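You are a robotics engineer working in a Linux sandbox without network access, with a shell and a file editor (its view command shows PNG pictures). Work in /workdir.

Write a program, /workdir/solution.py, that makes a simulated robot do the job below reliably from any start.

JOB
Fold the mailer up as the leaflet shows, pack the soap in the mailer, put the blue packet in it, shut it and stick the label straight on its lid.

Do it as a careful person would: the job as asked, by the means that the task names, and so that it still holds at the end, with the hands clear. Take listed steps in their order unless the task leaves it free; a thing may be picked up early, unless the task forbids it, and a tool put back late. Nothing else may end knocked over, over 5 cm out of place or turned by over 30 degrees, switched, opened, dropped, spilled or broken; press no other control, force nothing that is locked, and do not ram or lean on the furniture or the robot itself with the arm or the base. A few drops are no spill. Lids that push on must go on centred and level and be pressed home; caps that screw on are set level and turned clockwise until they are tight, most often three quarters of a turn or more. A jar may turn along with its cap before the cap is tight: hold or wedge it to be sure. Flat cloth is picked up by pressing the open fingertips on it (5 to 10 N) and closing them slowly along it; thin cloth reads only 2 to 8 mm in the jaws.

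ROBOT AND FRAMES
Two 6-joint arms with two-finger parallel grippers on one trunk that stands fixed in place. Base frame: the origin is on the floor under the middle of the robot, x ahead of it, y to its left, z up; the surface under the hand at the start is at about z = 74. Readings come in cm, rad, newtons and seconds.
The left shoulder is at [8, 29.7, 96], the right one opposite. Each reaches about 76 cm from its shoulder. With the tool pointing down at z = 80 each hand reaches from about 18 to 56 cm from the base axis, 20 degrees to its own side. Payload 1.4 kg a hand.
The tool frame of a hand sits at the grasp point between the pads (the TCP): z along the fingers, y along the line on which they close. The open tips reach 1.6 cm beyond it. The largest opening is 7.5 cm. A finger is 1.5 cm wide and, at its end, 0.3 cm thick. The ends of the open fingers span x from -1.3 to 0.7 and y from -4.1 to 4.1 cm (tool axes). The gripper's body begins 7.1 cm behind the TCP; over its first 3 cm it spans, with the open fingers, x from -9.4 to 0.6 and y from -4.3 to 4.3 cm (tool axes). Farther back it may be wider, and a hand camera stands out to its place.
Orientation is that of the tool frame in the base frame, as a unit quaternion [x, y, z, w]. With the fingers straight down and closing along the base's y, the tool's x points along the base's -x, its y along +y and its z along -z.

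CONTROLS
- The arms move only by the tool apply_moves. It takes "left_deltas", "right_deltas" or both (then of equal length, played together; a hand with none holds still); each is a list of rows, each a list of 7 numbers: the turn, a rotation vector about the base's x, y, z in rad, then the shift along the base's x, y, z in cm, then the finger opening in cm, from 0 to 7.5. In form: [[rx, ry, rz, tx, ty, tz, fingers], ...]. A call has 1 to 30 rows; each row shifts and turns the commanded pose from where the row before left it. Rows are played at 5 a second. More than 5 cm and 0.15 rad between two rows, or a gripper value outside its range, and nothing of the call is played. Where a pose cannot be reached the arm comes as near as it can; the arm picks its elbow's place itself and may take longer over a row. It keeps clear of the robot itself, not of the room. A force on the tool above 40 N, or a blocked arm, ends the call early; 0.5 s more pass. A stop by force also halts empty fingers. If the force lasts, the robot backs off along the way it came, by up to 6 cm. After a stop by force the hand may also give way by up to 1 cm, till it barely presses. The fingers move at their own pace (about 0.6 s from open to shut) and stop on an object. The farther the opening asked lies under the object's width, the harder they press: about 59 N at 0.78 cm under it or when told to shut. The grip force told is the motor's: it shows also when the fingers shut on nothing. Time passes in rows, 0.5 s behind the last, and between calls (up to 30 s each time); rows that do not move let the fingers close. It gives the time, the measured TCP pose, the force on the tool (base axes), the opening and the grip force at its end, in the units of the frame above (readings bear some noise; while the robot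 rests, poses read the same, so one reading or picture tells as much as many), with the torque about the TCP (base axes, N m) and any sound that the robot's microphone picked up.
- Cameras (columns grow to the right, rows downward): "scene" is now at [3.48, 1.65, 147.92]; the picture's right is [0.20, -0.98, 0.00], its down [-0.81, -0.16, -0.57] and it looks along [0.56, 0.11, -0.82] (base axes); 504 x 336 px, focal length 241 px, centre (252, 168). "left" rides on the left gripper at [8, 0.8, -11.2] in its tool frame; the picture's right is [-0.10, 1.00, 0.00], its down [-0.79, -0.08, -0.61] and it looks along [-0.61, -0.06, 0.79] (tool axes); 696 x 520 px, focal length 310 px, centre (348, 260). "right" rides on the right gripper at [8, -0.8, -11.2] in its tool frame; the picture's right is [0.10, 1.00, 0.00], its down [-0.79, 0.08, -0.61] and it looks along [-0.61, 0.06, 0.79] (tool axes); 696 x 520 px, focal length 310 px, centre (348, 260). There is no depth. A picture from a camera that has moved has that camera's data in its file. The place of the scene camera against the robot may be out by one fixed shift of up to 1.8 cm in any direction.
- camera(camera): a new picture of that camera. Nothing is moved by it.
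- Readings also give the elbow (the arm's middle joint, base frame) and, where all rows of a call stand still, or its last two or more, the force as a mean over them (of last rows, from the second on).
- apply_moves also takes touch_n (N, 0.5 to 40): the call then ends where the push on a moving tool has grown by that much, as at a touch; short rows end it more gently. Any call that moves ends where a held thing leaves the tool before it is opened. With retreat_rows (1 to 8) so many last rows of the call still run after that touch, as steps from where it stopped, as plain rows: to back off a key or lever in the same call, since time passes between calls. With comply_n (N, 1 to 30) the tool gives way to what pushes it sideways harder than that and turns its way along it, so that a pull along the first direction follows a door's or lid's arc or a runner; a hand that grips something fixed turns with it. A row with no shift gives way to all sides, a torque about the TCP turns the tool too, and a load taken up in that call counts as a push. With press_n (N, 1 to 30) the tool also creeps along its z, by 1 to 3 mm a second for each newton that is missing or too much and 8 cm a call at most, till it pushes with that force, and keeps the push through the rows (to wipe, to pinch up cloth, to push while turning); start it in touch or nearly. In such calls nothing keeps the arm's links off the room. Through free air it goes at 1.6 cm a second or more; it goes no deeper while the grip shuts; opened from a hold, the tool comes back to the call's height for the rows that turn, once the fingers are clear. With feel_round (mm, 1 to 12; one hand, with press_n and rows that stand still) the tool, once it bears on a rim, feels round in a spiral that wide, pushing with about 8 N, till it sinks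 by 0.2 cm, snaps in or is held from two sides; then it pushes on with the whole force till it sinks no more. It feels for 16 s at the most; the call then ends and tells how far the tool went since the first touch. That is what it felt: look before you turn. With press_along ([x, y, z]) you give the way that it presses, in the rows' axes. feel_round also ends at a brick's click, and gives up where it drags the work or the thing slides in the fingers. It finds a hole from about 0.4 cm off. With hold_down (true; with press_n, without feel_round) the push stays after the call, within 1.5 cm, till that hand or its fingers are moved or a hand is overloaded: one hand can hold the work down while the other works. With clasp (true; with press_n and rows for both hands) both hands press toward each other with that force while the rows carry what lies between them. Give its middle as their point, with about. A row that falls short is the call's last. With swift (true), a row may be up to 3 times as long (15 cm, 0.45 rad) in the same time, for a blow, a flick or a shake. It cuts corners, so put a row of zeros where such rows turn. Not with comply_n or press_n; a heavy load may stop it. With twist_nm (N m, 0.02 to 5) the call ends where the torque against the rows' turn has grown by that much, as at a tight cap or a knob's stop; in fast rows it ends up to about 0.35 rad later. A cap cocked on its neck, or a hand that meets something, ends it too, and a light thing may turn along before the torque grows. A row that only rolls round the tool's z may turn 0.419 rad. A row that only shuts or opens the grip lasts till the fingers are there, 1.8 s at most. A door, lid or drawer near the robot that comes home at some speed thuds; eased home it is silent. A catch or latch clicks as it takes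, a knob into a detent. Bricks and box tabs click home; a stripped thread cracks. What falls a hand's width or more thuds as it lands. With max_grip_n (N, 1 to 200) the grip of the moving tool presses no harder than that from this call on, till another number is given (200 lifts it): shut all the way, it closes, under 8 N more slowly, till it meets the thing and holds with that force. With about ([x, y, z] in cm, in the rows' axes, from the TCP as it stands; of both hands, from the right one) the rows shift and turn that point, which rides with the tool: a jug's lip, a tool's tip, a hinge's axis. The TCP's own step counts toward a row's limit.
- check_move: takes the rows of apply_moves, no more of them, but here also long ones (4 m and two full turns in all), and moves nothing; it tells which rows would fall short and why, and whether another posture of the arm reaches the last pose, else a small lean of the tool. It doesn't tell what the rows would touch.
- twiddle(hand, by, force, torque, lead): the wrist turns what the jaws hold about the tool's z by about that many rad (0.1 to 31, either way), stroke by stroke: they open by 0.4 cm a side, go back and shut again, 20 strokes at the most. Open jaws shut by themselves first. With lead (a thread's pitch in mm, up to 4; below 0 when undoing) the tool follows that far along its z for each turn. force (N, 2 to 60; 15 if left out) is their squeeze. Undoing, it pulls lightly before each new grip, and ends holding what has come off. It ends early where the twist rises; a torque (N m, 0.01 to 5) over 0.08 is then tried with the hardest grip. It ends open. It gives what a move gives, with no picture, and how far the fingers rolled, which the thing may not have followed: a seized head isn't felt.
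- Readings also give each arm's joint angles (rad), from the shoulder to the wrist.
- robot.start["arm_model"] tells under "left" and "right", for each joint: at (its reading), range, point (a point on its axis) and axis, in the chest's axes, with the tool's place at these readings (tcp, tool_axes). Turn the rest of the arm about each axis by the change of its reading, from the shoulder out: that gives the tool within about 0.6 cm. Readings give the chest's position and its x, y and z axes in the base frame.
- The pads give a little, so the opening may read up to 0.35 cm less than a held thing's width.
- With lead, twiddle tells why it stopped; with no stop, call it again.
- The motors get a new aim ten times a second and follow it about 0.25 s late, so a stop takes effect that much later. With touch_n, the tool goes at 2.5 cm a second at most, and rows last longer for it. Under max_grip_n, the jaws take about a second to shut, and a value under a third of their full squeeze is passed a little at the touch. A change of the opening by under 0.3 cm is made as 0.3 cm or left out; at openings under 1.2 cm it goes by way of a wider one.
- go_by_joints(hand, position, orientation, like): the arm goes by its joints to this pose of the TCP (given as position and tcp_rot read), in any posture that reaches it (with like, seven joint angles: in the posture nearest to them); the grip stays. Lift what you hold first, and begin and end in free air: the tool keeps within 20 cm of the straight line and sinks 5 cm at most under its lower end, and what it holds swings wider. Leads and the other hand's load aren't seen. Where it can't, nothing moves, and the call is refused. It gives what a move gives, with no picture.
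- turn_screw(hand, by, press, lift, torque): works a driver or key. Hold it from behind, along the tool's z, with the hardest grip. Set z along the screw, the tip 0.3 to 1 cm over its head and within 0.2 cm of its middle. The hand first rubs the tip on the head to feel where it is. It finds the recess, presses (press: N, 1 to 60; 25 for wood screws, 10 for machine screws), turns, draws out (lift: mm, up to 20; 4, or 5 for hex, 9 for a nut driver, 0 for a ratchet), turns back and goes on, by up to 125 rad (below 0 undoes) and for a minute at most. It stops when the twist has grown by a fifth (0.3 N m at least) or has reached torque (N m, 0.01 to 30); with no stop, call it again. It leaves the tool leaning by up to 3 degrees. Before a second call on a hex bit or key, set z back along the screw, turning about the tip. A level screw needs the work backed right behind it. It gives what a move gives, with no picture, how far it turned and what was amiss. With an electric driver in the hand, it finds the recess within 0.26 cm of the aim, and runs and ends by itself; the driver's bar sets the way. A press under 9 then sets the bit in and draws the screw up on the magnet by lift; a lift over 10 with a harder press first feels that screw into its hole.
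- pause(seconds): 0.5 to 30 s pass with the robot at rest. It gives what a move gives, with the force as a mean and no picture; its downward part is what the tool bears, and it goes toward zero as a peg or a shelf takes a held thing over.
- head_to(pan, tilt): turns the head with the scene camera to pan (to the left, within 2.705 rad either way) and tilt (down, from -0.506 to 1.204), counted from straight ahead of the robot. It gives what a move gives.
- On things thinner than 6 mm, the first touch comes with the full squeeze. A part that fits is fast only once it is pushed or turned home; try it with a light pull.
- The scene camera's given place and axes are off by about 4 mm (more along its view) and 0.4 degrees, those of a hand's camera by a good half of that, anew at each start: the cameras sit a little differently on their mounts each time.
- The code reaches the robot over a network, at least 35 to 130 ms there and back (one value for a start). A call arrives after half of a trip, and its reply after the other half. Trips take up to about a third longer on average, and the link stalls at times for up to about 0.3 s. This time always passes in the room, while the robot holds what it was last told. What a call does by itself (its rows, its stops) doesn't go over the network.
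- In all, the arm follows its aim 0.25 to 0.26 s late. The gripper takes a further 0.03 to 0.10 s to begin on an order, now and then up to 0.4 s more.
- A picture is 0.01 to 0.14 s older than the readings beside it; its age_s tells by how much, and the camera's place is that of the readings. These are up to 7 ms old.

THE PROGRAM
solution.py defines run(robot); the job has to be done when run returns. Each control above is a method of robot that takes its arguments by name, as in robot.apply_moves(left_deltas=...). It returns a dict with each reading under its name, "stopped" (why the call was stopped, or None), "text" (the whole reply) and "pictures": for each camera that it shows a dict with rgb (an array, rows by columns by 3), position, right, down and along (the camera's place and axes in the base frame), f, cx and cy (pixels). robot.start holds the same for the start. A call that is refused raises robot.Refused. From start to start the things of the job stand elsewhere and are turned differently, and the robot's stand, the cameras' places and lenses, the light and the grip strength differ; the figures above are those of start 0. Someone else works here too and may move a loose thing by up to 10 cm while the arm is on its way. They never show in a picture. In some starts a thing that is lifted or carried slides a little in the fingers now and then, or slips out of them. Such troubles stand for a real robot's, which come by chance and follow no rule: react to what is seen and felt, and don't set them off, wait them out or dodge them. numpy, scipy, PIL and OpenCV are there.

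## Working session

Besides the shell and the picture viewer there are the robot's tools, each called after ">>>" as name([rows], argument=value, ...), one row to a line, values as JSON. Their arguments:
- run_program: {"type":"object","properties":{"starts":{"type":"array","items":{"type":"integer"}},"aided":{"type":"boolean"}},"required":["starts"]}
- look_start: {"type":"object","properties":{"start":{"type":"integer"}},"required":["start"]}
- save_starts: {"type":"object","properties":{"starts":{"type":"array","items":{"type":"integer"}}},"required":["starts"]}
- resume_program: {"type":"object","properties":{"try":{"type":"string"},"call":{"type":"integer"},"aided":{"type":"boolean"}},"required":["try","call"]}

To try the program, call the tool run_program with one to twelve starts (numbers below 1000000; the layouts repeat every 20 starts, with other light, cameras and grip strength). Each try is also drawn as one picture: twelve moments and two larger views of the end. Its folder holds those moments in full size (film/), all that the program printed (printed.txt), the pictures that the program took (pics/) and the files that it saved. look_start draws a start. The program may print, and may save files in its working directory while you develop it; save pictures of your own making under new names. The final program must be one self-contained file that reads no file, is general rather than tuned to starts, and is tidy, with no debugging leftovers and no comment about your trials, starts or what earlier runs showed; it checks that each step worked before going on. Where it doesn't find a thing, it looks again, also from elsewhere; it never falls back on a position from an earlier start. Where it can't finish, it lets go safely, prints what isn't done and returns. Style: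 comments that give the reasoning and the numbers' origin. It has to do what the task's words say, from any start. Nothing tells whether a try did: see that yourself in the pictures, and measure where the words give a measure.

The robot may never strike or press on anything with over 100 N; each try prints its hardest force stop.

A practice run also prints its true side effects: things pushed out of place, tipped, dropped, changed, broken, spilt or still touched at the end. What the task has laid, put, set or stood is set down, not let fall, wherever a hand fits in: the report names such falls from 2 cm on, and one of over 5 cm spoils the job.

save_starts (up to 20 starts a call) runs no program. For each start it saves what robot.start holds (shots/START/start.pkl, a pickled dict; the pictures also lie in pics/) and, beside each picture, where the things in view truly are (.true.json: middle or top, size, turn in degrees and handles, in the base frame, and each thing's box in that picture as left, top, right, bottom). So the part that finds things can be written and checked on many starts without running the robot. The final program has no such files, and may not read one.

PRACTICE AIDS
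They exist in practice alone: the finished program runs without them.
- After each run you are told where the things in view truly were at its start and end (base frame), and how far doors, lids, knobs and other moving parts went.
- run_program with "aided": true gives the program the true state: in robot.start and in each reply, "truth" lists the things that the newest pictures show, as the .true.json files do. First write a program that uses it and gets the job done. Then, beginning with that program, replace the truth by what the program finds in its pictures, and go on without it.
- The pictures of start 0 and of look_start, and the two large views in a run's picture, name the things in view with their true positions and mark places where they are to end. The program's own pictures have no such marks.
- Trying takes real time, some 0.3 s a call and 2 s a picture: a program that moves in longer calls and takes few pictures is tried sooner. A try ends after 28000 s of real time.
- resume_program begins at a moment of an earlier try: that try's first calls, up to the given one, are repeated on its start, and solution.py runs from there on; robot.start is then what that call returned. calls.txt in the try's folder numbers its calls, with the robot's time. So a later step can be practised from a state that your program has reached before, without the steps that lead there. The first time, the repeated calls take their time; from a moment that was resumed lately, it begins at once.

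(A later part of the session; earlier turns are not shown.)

```bash
cd /workdir; cat dev/lib/a_geom.py dev/lib/b_mailer.py dev/lib/d_room.py
```

```text
import cv2
import numpy as np
from scipy.ndimage import map_coordinates
from scipy.optimize import least_squares
from scipy.spatial.distance import cdist
from scipy.spatial.transform import Rotation

TABLE = 74.0            # height of the table top; the calibration absorbs what it is off by
UP = np.array([0.0, 0.0, 1.0])


class Failed(Exception):
    """A step of the job could not be done."""


# --------------------------------------------------------------------------- geometry
# Poses are 4 x 4 matrices, lengths are in cm and angles in degrees (joints: rad).

def shift(x=0.0, y=0.0, z=0.0):
    T = np.eye(4)
    T[:3, 3] = x, y, z
    return T


def turn(axis, degrees):
    """A turn about coordinate axis 0, 1 or 2."""
    c, s = np.cos(np.radians(degrees)), np.sin(np.radians(degrees))
    i, j = (axis + 1) % 3, (axis + 2) % 3
    T = np.eye(4)
    T[i, i], T[i, j], T[j, i], T[j, j] = c, -s, s, c
    return T


def rx(degrees):
    return turn(0, degrees)


def ry(degrees):
    return turn(1, degrees)


def rz(degrees):
    return turn(2, degrees)


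def pose(rotation, position):
    T = shift(*position)
    T[:3, :3] = rotation
    return T


def twist(v):
    """The pose given by a shift and a rotation vector in degrees."""
    return pose(cv2.Rodrigues(np.radians(np.asarray(v[3:6], float)))[0], v[:3])


def inv(T):
    return pose(T[:3, :3].T, -T[:3, :3].T @ T[:3, 3])


def at(T, points):
    return np.asarray(points, float) @ T[:3, :3].T + T[:3, 3]


def step_between(A, B):
    """Shift and rotation vector (rad) from pose A to pose B, in the outer axes."""
    return B[:3, 3] - A[:3, 3], Rotation.from_matrix(B[:3, :3] @ A[:3, :3].T).as_rotvec()


def blend(A, B, t):
    d, w = step_between(A, B)
    return pose(cv2.Rodrigues(w * t)[0] @ A[:3, :3], A[:3, 3] + d * t)


def on_table(x, y, yaw):
    return shift(x, y, TABLE) @ rz(yaw)


def wrap(degrees, period=360):
    return (degrees + period / 2) % period - period / 2


def unit(v):
    v = np.asarray(v, float)
    return v / np.maximum(np.linalg.norm(v, axis=-1, keepdims=True), 1e-9)


DOWN = ry(180)          # fingers down, hand camera toward the robot
TIP = 1.6               # the fingertips' reach beyond the TCP


# --------------------------------------------------------------------------- the arms

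class Arm:
    """Kinematics of one arm, and the difference between its readings and the truth.

    The link lengths and joint ranges are those of robot.start["arm_model"].
    """

    UPPER, FORE, FORE_BEND, WRIST = 26.4, 25.224, 0.2402, 7.4
    HAND = np.array([4.4, 0.0, 16.63])
    LOW = np.array([-2.583, -1.536, 0.36, -1.536, 0.035, -2.059])    # elbow: short of straight
    HIGH = np.array([3.019, 2.059, 3.054, 1.536, 3.107, 2.059])
    # Likely size of each error: six joint zeros (degrees), the foot's place (cm), and the
    # camera's shift (cm) and turn (degrees) on its mount.
    SPREAD = np.array([1.2, 0.4, 0.5, 3, 3, 3, 1.0, 1.0, 0.4, 0.3, 0.3, 0.5, 0.2, 0.2, 0.2])
    SAG = np.radians(0.4)   # the wrist gives about this much under a level hand's weight

    def __init__(self, name, start):
        self.name = name
        self.side = 1 if name == "left" else -1
        self.foot = np.array([6.0, 30.0 * self.side, 96.0])
        self.error = np.zeros(15)
        self.busy = False                       # whether it holds something
        self.take_reading(start)
        self.command = self.reading.copy()      # the commanded pose, as the robot counts it
        self.gap_command = min(self.gap, 7.5)
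        self.mount = inv(self.reading) @ camera_pose(start["pictures"][name])

    def take_reading(self, reply):
        rotation = Rotation.from_quat(reply[self.name + "_tcp_rot"]).as_matrix()
        self.reading = pose(rotation, reply[self.name + "_position"])
        self.force = np.array(reply[self.name + "_ft_force"], float)
        self.gap = float(reply[self.name + "_finger_gap"])

    def frames(self, q):
        """Poses of the shoulder, elbow, the two wrist joints and the TCP."""
        d = np.degrees(q)
        bend = np.degrees(self.FORE_BEND)
        shoulder = shift(*self.foot) @ rz(-self.side * d[0]) @ shift(x=2.0)
        elbow = shoulder @ ry(d[1]) @ shift(z=self.UPPER)
        wrist = elbow @ ry(d[2] - bend) @ shift(z=self.FORE)
        knuckle = wrist @ ry(d[3] + bend) @ shift(z=self.WRIST)
        tcp = knuckle @ rx(self.side * (90 - d[4])) @ rz(-self.side * d[5]) @ shift(*self.HAND)
        return shoulder, elbow, wrist, knuckle, tcp

    def joints(self, T):
        """Inverse kinematics, elbow up. Beyond reach, the elbow angle falls out of range."""
        R = T[:3, :3]
        knuckle = T[:3, 3] - R @ self.HAND - self.foot
        yaw = np.arctan2(knuckle[1], knuckle[0])
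        out = np.array([np.cos(yaw), np.sin(yaw), 0.0])
        pitch = (np.arctan2(R[:, 2] @ out, R[2, 2]) + 0.5) % (2 * np.pi) - 0.5
        swing = np.arcsin(np.clip(R[1, 2] * out[0] - R[0, 2] * out[1], -1, 1))
        axis = np.cos(pitch) * out - np.sin(pitch) * UP
        roll = np.arctan2(R[:, 1] @ axis, R[:, 0] @ axis)
        r = knuckle @ out - 2.0 - self.WRIST * np.sin(pitch)
        h = knuckle[2] - self.WRIST * np.cos(pitch)
        c = (r * r + h * h - self.UPPER ** 2 - self.FORE ** 2) / (2 * self.UPPER * self.FORE)
        bend = np.arccos(np.clip(c, -1, 1)) - max(c - 1, 0)
        lift = np.arctan2(r, h) - np.arctan2(self.FORE * np.sin(bend),
                                             self.UPPER + self.FORE * np.cos(bend))
        elbow = bend + self.FORE_BEND
        return np.array([-self.side * yaw, lift, elbow, pitch - lift - elbow,
                         np.pi / 2 + self.side * swing, self.side * roll])

    def joint_errors(self, q, error):
        pitch = q[1] + q[2] + q[3]
        sag = [0, 0, 0, np.sin(pitch), -0.5 * np.cos(pitch) * np.cos(q[4]), 0]
        return np.radians(error[:6]) + self.SAG * np.array(sag)

    def to_true(self, reading, error=None):
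        error = self.error if error is None else error
        q = self.joints(reading)
        return shift(*error[6:9]) @ self.frames(q + self.joint_errors(q, error))[-1]

    def motor_joints(self, T):
        """The joint readings at which the tool truly has pose T."""
        q = self.joints(shift(*-self.error[6:9]) @ T)
        return q - self.joint_errors(q, self.error)

    def to_reading(self, T):
        return self.frames(self.motor_joints(T))[-1]

    def camera_at(self, reading, error=None):
        error = self.error if error is None else error
        return self.to_true(reading, error) @ self.mount @ twist(error[9:])

    def slack(self, T):
        """How far (rad) the tightest joint is from its end with the tool at T."""
        q = self.motor_joints(T)
        return min((q - self.LOW).min(), (self.HIGH - q).min())

    @property
    def here(self):
        return self.to_true(self.reading)

    @property
    def aim(self):
        return self.to_true(self.command)


def camera_pose(picture):
    return pose(np.array([picture["right"], picture["down"], picture["along"]]).T,
                picture["position"])


# --------------------------------------------------------------------------- the mailer
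# Mailer frame: origin on the table under the middle of the floor panel, x along its length,
# y toward the lid. The outlines were measured on a top view of the flat blank.

CARD = 0.3
WALL_Y, LID_Y, TUCK_Y, TUCK_END = 5.15, 10.45, 20.42, 25.05
EAR_X, SIDE_X, RIM_X, INNER_X, INNER_END, WING_X = 8.98, 9.33, 14.62, 15.31, 20.36, 8.18


def _panels():
    """name -> (parent, hinge frame whose x is the crease, outline on the flat blank)."""
    def both(half):
        return half + [(-x, y) for x, y in half[::-1]]

    def hinge(x, y, yaw):
        return shift(x, y, CARD / 2) @ rz(yaw)

    panels = {
        "floor": (None, None, both([(SIDE_X, -WALL_Y), (SIDE_X, WALL_Y)])),
        "front": ("floor", hinge(0, -WALL_Y, 180),
                  both([(0.5, -9.45), (1.05, -10.4), (EAR_X, -10.4), (EAR_X, -WALL_Y)])),
        "back": ("floor", hinge(0, WALL_Y, 0), both([(EAR_X, WALL_Y), (EAR_X, LID_Y)])),
        "lid": ("back", hinge(0, LID_Y, 0), both([(WING_X, LID_Y), (WING_X, TUCK_Y)])),
        "tuck": ("lid", hinge(0, TUCK_Y, 0),
                 both([(7.75, TUCK_Y), (7.7, 23.47), (7.05, 24.46), (6.09, TUCK_END)])),
    }
    ear = [(EAR_X, 5.42), (13.4, 5.42), (13.7, 5.75), (13.7, 8.63), (11.2, 10.08), (EAR_X, 10.23)]
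    wing = [(WING_X, 10.65), (9.56, 11.04), (11.06, 12.44), (12.57, 14.82), (12.57, 18.19),
            (WING_X, 19.74)]
    for s, tag in ((1, "+"), (-1, "-")):
        for name, parent, x, outline in (
                ("front ear", "front", EAR_X, [(x, -y) for x, y in ear[::-1]]),
                ("back ear", "back", EAR_X, ear),
                ("wing", "lid", WING_X, wing),
                ("side", "floor", SIDE_X, [(SIDE_X, -5.3), (RIM_X, -5.3), (RIM_X, 5.3), (SIDE_X, 5.3)]),
                ("rim", "side" + tag, RIM_X,
                 [(RIM_X, -4.9), (INNER_X, -4.87), (INNER_X, 4.87), (RIM_X, 4.9)]),
                ("inner", "rim" + tag, INNER_X,
                 [(INNER_X, -4.87), (INNER_END, -4.59), (INNER_END, 4.59), (INNER_X, 4.87)])):
            panels[name + tag] = (parent, hinge(s * x, 0, -90 * s),
                                  [(s * u, v) for u, v in outline][::s])
    return {name: (parent, frame, np.array(outline))
            for name, (parent, frame, outline) in panels.items()}


PANELS = _panels()


class Mailer:
    """Where the mailer lies and how far each crease is folded."""

    def __init__(self, x, y, yaw):
        self.state = dict.fromkeys(PANELS, 0.0)
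        self.state.update(x=x, y=y, yaw=yaw)

    def __getitem__(self, key):
        return self.state[key]

    def changed(self, changes):
        other = Mailer(0, 0, 0)
        other.state = {**self.state, **changes}
        return other

    @property
    def frame(self):
        return on_table(self["x"], self["y"], self["yaw"])

    def placements(self):
        """For each panel, the pose that takes flat-blank coordinates to the room."""
        placed = {}
        for name, (parent, hinge, _) in PANELS.items():
            if parent is None:
                placed[name] = self.frame
            elif self[name]:
                placed[name] = placed[parent] @ hinge @ rx(self[name]) @ inv(hinge)
            else:
                placed[name] = placed[parent]
        return placed

    def crease(self, name):
        """Frame of a panel's crease: x along it, y along the panel while it is unfolded."""
        parent, hinge, _ = PANELS[name]
        return self.placements()[parent] @ hinge


# --------------------------------------------------------------------------- keeping clear

HEEL, TOE = -0.85, 0.7      # a fingertip's corners along the tool's x; the toe is on the camera's side


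def _hand_balls():
    """Balls (x, y, z, radius, finger) that fill the shut hand, in the tool's frame."""
    balls = []
    for h in (0.2, 0.7, 1.3, 2.0, 2.8, 3.7, 4.7, 5.9, 7.2):        # height over the fingertips
        r = (0.27 + 0.28 * h) / 2
        back = np.interp(h, [0, 1, 3, 5, 8.7], [HEEL, -1.2, -3.0, -5.5, -9.4])
        for x in np.linspace(back + r, TOE - r, int((TOE - back) / (r + 0.35)) + 1):
            balls += [(x, side * r, TIP - h, r, side) for side in (1, -1)]
    balls += [(x, y, -8.6, 1.7, 0) for x in np.linspace(-8, -0.8, 4) for y in np.linspace(-2.9, 2.9, 4)]
    balls += [(-4.4, 0, z, 3.5, 0) for z in (-11.5, -14, -16.6)]                      # motor
    balls += [(x, 0, -13, 1.1, 0) for x in (0, 2, 4, 6)] + [(8.6, 0, -12.2, 2.3, 0)]    # camera
    return np.array(balls)


HAND_BALLS = _hand_balls()
# How much of the usual 2 cm margin each ball is let off, as the fingers taper toward the work.
TOUCHING = np.r_[np.clip(2.2 - 0.25 * (TIP - HAND_BALLS[:, 2]), 0, 2), np.zeros(8)]


def arm_balls(arm, T, gap):
    """Balls (x, y, z, radius) that fill the hand and the forearm with the tool at T."""
    hand = HAND_BALLS[:, :3] + np.outer(HAND_BALLS[:, 4], [0, gap / 2, 0])
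    _, elbow, wrist, knuckle, _ = (F[:3, 3] for F in arm.frames(arm.joints(T)))
    links = np.vstack([(knuckle + wrist) / 2, np.linspace(wrist, elbow, 7)])
    return np.c_[np.vstack([at(T, hand), links]), np.r_[HAND_BALLS[:, 3], np.full(len(links), 4.3)]]


def _panel_sides():
    """For each panel, the lines (normal, offset) round its convex hull."""
    sides = {}
    for name, (_, _, outline) in PANELS.items():
        hull = cv2.convexHull(outline.astype(np.float32))[:, 0]
        normals = unit((np.roll(hull, -1, 0) - hull)[:, ::-1] * [1, -1])
        sides[name] = normals, (normals * hull).sum(1)
    return sides


PANEL_SIDES = _panel_sides()


def panel_gaps(mailer, balls):
    """name -> each ball's distance from that panel."""
    gaps = {}
    for name, T in mailer.placements().items():
        p = at(inv(T), balls[..., :3])
        normals, offsets = PANEL_SIDES[name]
        beside = np.maximum((p[..., :2] @ normals.T - offsets).max(-1), 0)
        gaps[name] = np.hypot(beside, np.maximum(np.abs(p[..., 2] - CARD / 2) - CARD / 2, 0)) - balls[..., 3]
    return gaps


class Block:
    """A box given by the pose of the middle of its underside, and its size."""

    def __init__(self, frame, size):
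        self.frame, self.size = frame, np.array(size, float)

    def gaps(self, balls):
        p = at(inv(self.frame), balls[..., :3]) - [0, 0, self.size[2] / 2]
        beyond = np.abs(p) - self.size / 2
        return np.linalg.norm(np.maximum(beyond, 0), axis=-1) + np.minimum(beyond.max(-1), 0) - balls[..., 3]


TRUNK = Block(shift(6, 0, 83.3), (20, 80, 6))       # the plate that carries the arms


def ball_gaps(balls, others):
    return (cdist(balls[:, :3], others[:, :3]) - others[:, 3]).min(1) - balls[:, 3]
```

```bash
cd /workdir; cat dev/lib/e_rig.py; cat dev/dbg.py; cat dev/mk.sh dev/dry dev/lg
```

```text
# --------------------------------------------------------------------------- moving

class Rig:
    """The robot, moved and read in true (calibrated) coordinates."""

    def __init__(self, robot):
        self.robot = robot
        self.left, self.right = Arm("left", robot.start), Arm("right", robot.start)
        self.arms = self.left, self.right
        self.reply = robot.start
        self.scene_fix = np.eye(4)
        self.mailer = None          # the latest estimate of its state
        self.blocks = {}            # other things to keep clear of

    def note(self, reply):
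        self.reply = reply
        for arm in self.arms:
            arm.take_reading(reply)
        return reply

    def rows(self, ways, speed):
        """Rows that take each arm through its (pose, gap) waypoints, in step with the other.

        speed is in cm a second; a hand turns 3 degrees in the time that it goes 1 cm.
        """
        rows = {arm: [] for arm in ways}
        ends = {arm: [] for arm in ways}
        last = {arm: (arm.command, arm.gap_command) for arm in ways}
        for k in range(max(map(len, ways.values()))):
            legs, count = {}, 1
            for arm, way in ways.items():
                T, gap = way[k] if k < len(way) else (None, None)
                A, B = last[arm][0], last[arm][0] if T is None else arm.to_reading(T)
                last[arm] = B, last[arm][1] if gap is None else float(gap)
                legs[arm] = A, B
                d, w = map(np.linalg.norm, step_between(A, B))
                count = max(count, int(np.ceil(max(d / min(speed / 5, 4.8),
                                                   w / min(np.radians(3 * speed / 5), 0.14)))))
            for arm, (A, B) in legs.items():
                d, w = step_between(A, B)
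                rows[arm] += [[*map(float, w / count), *map(float, d / count), last[arm][1]]] * count
                ends[arm] += [blend(A, B, (i + 1) / count) for i in range(count)]
        return rows, ends

    def follow(self, ways, speed=10.0, **options):
        """Play the waypoints. Returns why the robot stopped early, or None."""
        rows, ends = self.rows(ways, speed)
        for k in range(0, len(next(iter(rows.values()))), 30):
            part = {arm.name + "_deltas": rows[arm][k:k + 30] for arm in ways}
            stopped = self.note(self.robot.apply_moves(**part, **options))["stopped"]
            for arm in ways:
                arm.command = arm.reading.copy() if stopped else ends[arm][k:k + 30][-1]
                arm.gap_command = rows[arm][k:k + 30][-1][6]
            if stopped:
                return stopped
        return None

    def go(self, arm, T=None, gap=None, speed=10.0, **options):
        return self.follow({arm: [(T, gap)]}, speed, **options)

    def settle(self, arm, T, within=0.08):
        """In free air: take out what friction and sag leave between the aim and the tool."""
        for _ in range(3):
            if np.linalg.norm(at(arm.here, [0, 0, TIP]) - at(T, [0, 0, TIP])) < within:
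                break
            arm.command = blend(arm.command, arm.reading, 0.7)
            self.go(arm, T)

    def swing(self, arm, T, gap=None, start=None):
        """Waypoints to T along which the joints turn evenly, and so stay within their ranges."""
        a = arm.joints(arm.command) if start is None else arm.motor_joints(start)
        b = arm.motor_joints(T)
        count = int(np.abs((b - a) * [1.2, 1.2, 1, 1, 1, 0.8]).max() / 0.1) + 1
        return [(arm.to_true(arm.frames(a + (b - a) * (k + 1) / count)[-1]), gap)
                for k in range(count)]

    def other(self, arm):
        return self.right if arm is self.left else self.left

    def gaps(self, arm, balls, mailer=None, others=None):
        """name -> each ball's distance from that part of the room.

        mailer and others (the other arm's balls) stand in for how these are now.
        """
        other, mailer = self.other(arm), mailer or self.mailer
        if others is None:
            others = arm_balls(other, other.here, other.gap)
        gaps = {name: block.gaps(balls) for name, block in self.blocks.items()}
        gaps["table"] = balls[:, 2] - balls[:, 3] - TABLE
        # The robot holds a hand back when it comes within about 2 cm of the robot's own parts.
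        gaps["trunk"] = TRUNK.gaps(balls) - 2.0
        gaps["arm"] = ball_gaps(balls, others) - 2.0
        if mailer is not None:
            gaps.update(panel_gaps(mailer, balls))
        return gaps

    def choose(self, arm, options, mailers=(), beside=()):
        """The way, out of (cost, way) options, that best keeps its distance and stays in reach.

        mailers are the mailer's states along the way (or, for one pose, while the hand stays
        there), and beside is the other arm's way. The fingertips are meant to touch.
        """
        other = self.other(arm)
        others = np.vstack([arm_balls(other, T, gap) for T, gap in beside or [(self.rest_pose(other), 0)]])
        mailers = list(mailers) or [self.mailer]
        best, chosen = -np.inf, None
        for cost, way in sorted(options, key=lambda option: option[0]):
            room = min([2.0] + [10 * arm.slack(T) - 0.8 for T, _ in way])
            for k in range(max(len(way), len(mailers))):
                if room - cost <= best:
                    break
                balls = arm_balls(arm, *way[min(k, len(way) - 1)])
                for name, gap in self.gaps(arm, balls, mailers[min(k, len(mailers) - 1)], others).items():
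                    room = min(room, (gap + TOUCHING if name in PANELS or name == "table" else gap).min())
            if room - cost > best and room > -0.6:
                best, chosen = room - cost, way
        if chosen is None:
            raise Failed(f"no room for the {arm.name} hand")
        return chosen

    def clearance(self, arm, balls):
        return min(gap.min() for gap in self.gaps(arm, balls).values())

    def route(self, arm, goal, gap):
        """Waypoints of a short way to goal that keeps clear of everything known."""
        start, gaps = arm.aim, {gap, arm.gap_command}

        def balls(T):
            return np.vstack([arm_balls(arm, T, g) for g in gaps])

        for name, room in self.gaps(arm, arm_balls(arm, goal, gap)).items():
            if room.min() < -0.7:
                raise Failed(f"the {name} is in the {arm.name} hand's way")
        ends = [(T[:3, 3], self.clearance(arm, balls(T))) for T in (start, goal)]

        def leg(A, B):
            """The waypoints, and by how much they come too near to something."""
            way = self.swing(arm, B, gap, A)
            last, worst = A, 0.0
            for T, _ in way:
                for P in (blend(last, T, 0.5), T):
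                    wanted = min([2.0] + [room - 0.2 + 0.15 * np.linalg.norm(P[:3, 3] - p) for p, room in ends])
                    worst = max(worst, wanted - self.clearance(arm, balls(P)))
                if worst > 1:
                    break
                last = T
            return way, worst

        def stages(T, outward):
            """Poses over, beside and before T that the hand can go to straight."""
            found = [(T, [], 0.0)]
            for x, y, z in ((0, 0, 6), (0, 7, 3), (-5, 0, 5), (0, 0, 14), (0, 12, 10), (-7, 8, 8), (0, 0, 21),
                            (0, 20, 6), (-4, 14, 18)):
                S = shift(x, y * arm.side, z) @ T
                if arm.slack(S) > 0.02:
                    found.append((S, *(leg(T, S) if outward else leg(S, T))))
            return [stage for stage in found if stage[2] <= 1]

        best = leg(start, goal)
        if best[1] > 0:
            arriving = stages(goal, False)
            pairs = [(a, b) for a in stages(start, True) for b in arriving][1:]
            pairs.sort(key=lambda pair: 30 * (pair[0][2] + pair[1][2]) + np.linalg.norm(
                np.diff([T[:3, 3] for T in (start, pair[0][0], pair[1][0], goal)], axis=0), axis=1).sum())
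            for (A, first, miss_a), (B, last, miss_b) in pairs:
                if max(miss_a, miss_b) < best[1]:
                    middle, miss = leg(A, B)
                    if miss < best[1]:
                        best = first + middle + last, max(miss, miss_a, miss_b)
        if best[1] > 1:
            raise Failed(f"no free way for the {arm.name} hand")
        return best[0]

    def travel(self, arm, T, gap=None, speed=22.0):
        """Go through free air to T."""
        if arm.slack(T) < 0:
            raise Failed(f"a place is out of the {arm.name} hand's reach")
        gap = arm.gap_command if gap is None else gap
        try:
            way = self.route(arm, T, gap)
        except Failed:
            other = self.other(arm)
            if other.busy:
                raise
            self.follow({other: self.route(other, self.rest_pose(other), other.gap_command)}, speed)
            way = self.route(arm, T, gap)
        if self.follow({arm: way}, speed):
            raise Failed(f"the {arm.name} hand was stopped on its way")
        if np.linalg.norm(arm.command[:3, 3] - arm.reading[:3, 3]) > 0.4:
            # Pressing, and rows that fall short, shift the robot's own count of the command.
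            arm.command = arm.reading.copy()
            self.go(arm, T)

    def wait(self, seconds=0.5):
        self.note(self.robot.pause(seconds=seconds))

    def look(self, arm):
        picture = self.robot.camera(camera=arm.name)["pictures"][arm.name]
        reading = camera_pose(picture) @ inv(arm.mount)
        view = View(picture, arm.camera_at(reading))
        view.reading = reading
        return view

    def overview(self):
        picture = self.robot.camera(camera="scene")["pictures"]["scene"]
        return View(picture, camera_pose(picture) @ self.scene_fix)

    def rest_pose(self, arm):
        """High and to the side: clear of the table's things and of the scene camera's view."""
        return shift(22, 52 * arm.side, 96) @ rz(50 * arm.side) @ DOWN


# --------------------------------------------------------------------------- calibration

def calibration_poses(arm, target, count):
    """Tool poses whose camera looks at the target, with wrist postures as unlike as can be."""
    rng = np.random.default_rng(0)
    options = []
    for _ in range(1500):
        R = rz(rng.uniform(-180, 180)) @ rx(rng.uniform(-35, 35)) @ ry(rng.uniform(-35, 25)) @ DOWN
        sight = R[:3, :3] @ unit([-0.4, 0, 0.92])       # the middle of what the fingers leave free
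        T = shift(*(target - rng.uniform(22, 32) * sight - at(R, arm.mount[:3, 3]))) @ R
        hand = at(T, [[0, 0, 0], [10, 0, -12], [-9, 0, -8], [-4, 0, -20]])
        # Over the label feeder, and short of the leaflet that stands behind the blank.
        if T[2, 3] > TABLE + 11 and hand[:, 0].max() < 54 and hand[:, 0].min() > 20 \
                and sight[2] < -0.65 and arm.slack(T) > 0.2:
            options.append(T)
    if len(options) < count:
        raise Failed("the mailer lies out of the hands' reach")
    postures = np.array([arm.joints(T) * [1.5, 1, 1, 1.5, 1.5, 0.7] for T in options])
    chosen = [int(np.argmax([T[2, 3] - 10 * T[2, 2] for T in options]))]
    while len(chosen) < count:
        chosen.append(int(np.linalg.norm(postures[:, None] - postures[chosen], axis=2).min(1).argmax()))
    return [options[k] for k in sorted(chosen, key=lambda k: postures[k, 5])]


def fit_errors(arms, shots, mailer):
    """Fit the arms' errors and the blank's place to camera poses measured against the blank.

    Each shot is (arm, tool reading, camera pose in the blank's frame, weights). Returns the
    blank and how badly each shot fits.
    """
    def unpack(v):
        errors = {arm: v[3 + 15 * k:18 + 15 * k] * Arm.SPREAD for k, arm in enumerate(arms)}
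        return errors, Mailer(mailer["x"] + 3 * v[0], mailer["y"] + 3 * v[1], mailer["yaw"] + 3 * v[2])

    def misses(v):
        errors, blank = unpack(v)
        rows = []
        for arm, reading, camera, weights in shots:
            d, w = step_between(np.eye(4), inv(blank.frame @ camera) @ arm.camera_at(reading, errors[arm]))
            rows.append(weights @ np.r_[d, np.degrees(w)])
        return np.array(rows)

    v = np.concatenate([np.zeros(3)] + [arm.error / Arm.SPREAD for arm in arms])
    v = least_squares(lambda v: np.r_[misses(v).ravel(), v], v, max_nfev=5).x
    errors, blank = unpack(v)
    for arm in arms:
        arm.error = errors[arm]
    return blank, np.sqrt((misses(v) ** 2).mean(1))


def calibrate(rig):
    """Find the flat blank and use it as a target to learn where hands and cameras truly are."""
    rig.follow({arm: rig.swing(arm, rig.rest_pose(arm), 0) for arm in rig.arms}, 22)
    rig.note(rig.robot.head_to(pan=0.1, tilt=1.05))
    scene = rig.overview()
    told = scene.camera
    blank = find_blank(scene)
    if blank is None:
        raise Failed("no flat mailer in sight")
    blank, _ = fit_mailer([scene], blank, dict(x=2, y=2, yaw=5), (4, 3))
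    shots = []
    for arm in rig.arms:
        for T in calibration_poses(arm, at(blank.frame, [0, 4, 0]), 7):
            rig.follow({arm: rig.swing(arm, T) + [(None, None)] * 2}, 22)
            view = rig.look(arm)
            weights = locate_camera(view, blank, (40, 25, 12, 5, 3))
            if weights is not None:
                shots.append((arm, view.reading, inv(blank.frame) @ view.camera, weights))
                if sum(shot[0] is arm for shot in shots) == 1:
                    blank, _ = fit_errors(rig.arms, shots, blank)
        rig.follow({arm: rig.swing(arm, rig.rest_pose(arm))}, 22)
    blank, misses = fit_errors(rig.arms, shots, blank)
    log("cal", misses, blank["x"], blank["y"], blank["yaw"], "\n", rig.left.error, "\n", rig.right.error)
    locate_camera(scene, blank, (8, 4, 3))
    rig.scene_fix = inv(told) @ scene.camera
    return blank


import pickle, os, time
np.set_printoptions(precision=2,suppress=True,linewidth=220)
def log(*a):
    if DRY: return print(*a) if '!!' in str(a[0]) else None
    with open('log.txt','a') as f: print(*[round(float(x),2) if isinstance(x,(float,np.floating)) else x for x in a],file=f)
TN={'front wall':'front','back wall':'back','lid':'lid','tuck flap':'tuck'}
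for _s,_t in(('right','+'),('left','-')):
    for _a,_b in(('front ear','front ear'),('back ear','back ear'),('lid wing','wing'),('outer wall','side'),('wall top','rim'),('inner wall','inner')): TN[_s+' '+_a]=_b+_t
def truth(reply):
    o={}; piv={}
    for t in reply.get('truth',[]):
        if t['name']=='mailer': o.update(x=t['centre'][0],y=t['centre'][1],yaw=t['yaw'],tilt=t['tilt'],z=round(t['centre'][2]-74.15,2))
        elif t['name'][7:] in TN: o[TN[t['name'][7:]]]=t['now']; piv[TN[t['name'][7:]]]=t['pivot']
    if 'x' in o and len(piv)>3 and o['tilt']<2:
        pl=Mailer(0,0,0).changed({k:o[k] for k in piv}).placements(); A=[[0,0]]; B=[[o['x'],o['y']]]
        for k,p in piv.items():
            par,h,_=PANELS[k]; q=par; ok=True
            while q!='floor': ok&=q in piv; q=PANELS[q][0]
            if ok: A.append(at(pl[par],h[:3,3]+[0,15.435 if 'wing' in k else 7.8 if 'back ear' in k else -7.8 if 'front ear' in k else 0,0])[:2]); B.append(p[:2])
        A=np.array(A)@[1,1j]; B=np.array(B)@[1,1j]; r=np.sum((B-B.mean())*np.conj(A-A.mean()))+150*np.exp(1j*np.radians(o['yaw'])); r/=abs(r); c=B.mean()-r*A.mean()
        o.update(x=c.real,y=c.imag,yaw=np.degrees(np.angle(r)))
    return o
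def ab(k): return k.replace('front ear','fe').replace('back ear','be')
def fmt(st): return ' '.join(f'{ab(k)}={v:.1f}' if k in('x','y','z','yaw') else f'{ab(k)}={v:.0f}' for k,v in sorted(st.items(),key=lambda kv:(kv[0] not in('x','y','yaw'),kv[0])) if abs(v)>(0.25 if k=='z' else 2.5) or k in('x','y'))
def rep(rig,tag,*arms):
    L=rig.reply
    ex=[l[:70] for l in L['text'].split('\n') if not l.startswith(('left','right','time','chest','head'))]
    s=''
    for a in arms:
        d,w=step_between(a.command,a.reading)
        s+=f" {a.name[0]}:e{np.round(d,1).tolist()} {np.degrees(np.linalg.norm(w)):.1f} F{np.round(a.force).astype(int).tolist()} g{a.gap}".replace(', ',',')
    t=truth(L); c={k:v for k,v in t.items() if abs(v-LAST.get(k,0))>(0.35 if k in'xyz' else 1.9)}; LAST.update(c)
    log(f"{L.get('time'):.0f} {tag}{s} |",*[f'{ab(k)}={v:.1f}' if k in'xyz' else f'{ab(k)}={v:.0f}' for k,v in c.items()],*ex)
LAST={}
CHECK=False; SEEN=set()
class Spy:
    """counts calls and keeps every picture with its truth"""
    def __init__(s,robot,n=0): s._r=robot; s.start=robot.start; s.Refused=robot.Refused; s.n=n; s.cam=None
    def __getattr__(s,k):
        f=getattr(s._r,k)
        def g(**kw):
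            if k=='apply_moves' and CHECK:
                s.n+=1; t=s._r.check_move(**{a:b for a,b in kw.items() if 'deltas' in a})['text']
                if t[:40] not in SEEN or 'short' in t: log('   CHECK',t[:300].replace('\n',' ')); SEEN.add(t[:40])
            s.n+=1; r=f(**kw)
            if k=='camera': s.cam=r
            return r
        return g
def keep(rig,tag,**extra):
    if DRY: return print('keep',tag,rig.reply['time'])
    pickle.dump(dict(n=rig.robot.n,fix=rig.scene_fix,ms=rig.mailer and rig.mailer.state,blocks={k:(b.frame,b.size) for k,b in rig.blocks.items()},reply={k:v for k,v in rig.reply.items() if k!='pictures'},arms={a.name:dict(a.__dict__) for a in rig.arms},**extra),open(f'keep_{tag}.pkl','wb')); log('KEEP',tag,'call',rig.robot.n)
def restore(robot,path):
    d=pickle.load(open('/workdir/runs/'+path,'rb'))
    rig=Rig.__new__(Rig); rig.robot=Spy(robot,d['n']); rig.scene_fix=d['fix']; rig.reply=d['reply']; rig.mailer=Mailer(0,0,0).changed(d['ms']) if d.get('ms') else None; rig.blocks={k:Block(*v) for k,v in d.get('blocks',{}).items()}
    rig.left,rig.right=Arm.__new__(Arm),Arm.__new__(Arm); rig.arms=rig.left,rig.right
    rig.left.busy=rig.right.busy=False
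    rig.left.__dict__.update(d['arms']['left']); rig.right.__dict__.update(d['arms']['right'])
    if DRY: robot.bind(rig)
    return rig,d
def snap(rig,arm,tag):
    if DRY: return
    v=rig.look(arm) if arm else rig.overview()
    pickle.dump(dict(rgb=v.rgb.astype(np.uint8),camera=v.camera,f=v.f,cx=v.centre[0]+.5,cy=v.centre[1]+.5,truth=rig.robot.cam.get('truth')),open(f'view_{rig.robot.n:03d}_{tag}.pkl','wb'))
    log('   pic',rig.robot.n); return v
def near(rig,arm,T,gap,n=3,skip=()):
    g=rig.gaps(arm,arm_balls(arm,T,gap)); B=np.vstack([HAND_BALLS,np.full((8,5),-30)])
    return f'slack {arm.slack(T):.2f} '+' '.join(f"{ab(k)}:{g[k].min():.1f}@{B[g[k].argmin(),0]:.0f},{TIP-B[g[k].argmin(),2]:.0f}" for k in sorted(g,key=lambda k:g[k].min()) [:n+len(skip)] if k not in skip)
DRY=False
_follow=Rig.follow
def follow(s,ways,speed=10.0,**o):
    for arm,way in ways.items():
        worst=(9,'')
        for T,g in way:
            if T is None: continue
            g=arm.gap_command if g is None else g
            G=s.gaps(arm,arm_balls(arm,T,g)); G['table']=G['table'][len(HAND_BALLS)-24:]
            for k in G:
                if k not in PANELS and not(k=='arm' and len(ways)>1): worst=min(worst,(G[k].min(),k))
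            worst=min(worst,(10*arm.slack(T),'slack'))
        if worst[0]<0:
            import traceback; log(f'   !! {arm.name} {worst[1]} {worst[0]:.1f}',[f'{f.name}:{f.line[:40]}' for f in traceback.extract_stack() if f.name not in('follow','go','do','to','travel')][-1])
    return _follow(s,ways,speed,**o)
Rig.follow=follow
class Fake:
    Refused=Exception; start=None
    def bind(s,rig): s.rig=rig; s.P={a.name:a.command.copy() for a in rig.arms}; s.g={a.name:a.gap_command for a in rig.arms}; s.t=0
    def reply(s,stop=None):
        r=dict(text='',stopped=stop,time=round(s.t))
        for n,T in s.P.items(): r.update({n+'_tcp_rot':Rotation.from_matrix(T[:3,:3]).as_quat(),n+'_position':T[:3,3].copy(),n+'_ft_force':[0,0,0],n+'_finger_gap':s.g[n]})
        return r
    def pause(s,seconds): s.t+=seconds; return s.reply()
    def apply_moves(s,**k):
        for a in s.rig.arms:
            for r in k.get(a.name+'_deltas',[]):
                T=s.P[a.name]; s.P[a.name]=T=pose(cv2.Rodrigues(np.array(r[:3],float))[0]@T[:3,:3],T[:3,3]+r[3:6]); s.g[a.name]=r[6]; s.t+=.2
                if 'touch_n' in k and s.rig.gaps(a,arm_balls(a,a.to_true(T),r[6]))['table'].min()<0.1: return s.reply('touch')
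        s.t+=.6; return s.reply()
def guarded(f):
    def g(robot):
        try: f(robot)
        except Exception:
            import traceback
            if DRY: raise
            log(''.join(traceback.format_exc().splitlines(True)[-6:]))
    return g
def resync(rig,n):
    if DRY: return
    rig.note(rig.robot.start); rig.robot.n=n
    for a in rig.arms: a.command=a.reading.copy(); a.gap_command=0 if a.gap<1.5 else a.gap
#!/bin/bash
cd /workdir; cat dev/lib/*.py dev/dbg.py "$@" > solution.py; python3 -c "import ast;ast.parse(open('solution.py').read())"
#!/bin/bash
cd /workdir; dev/mk.sh dev/x.py dev/e.py; python3 -c "
import solution as s; s.DRY=True; s.run(s.Fake())" 2>&1 | grep -v '^ *[~^]*$' | tail -${1:-25} | cut -c1-200
#!/bin/bash
cd /workdir; d=$(ls -d runs/* | tail -1); echo $d; cat $d/log.txt | tail -n ${1:-200} | cut -c1-${2:-250}; tail -n 8 $d/printed.txt
```

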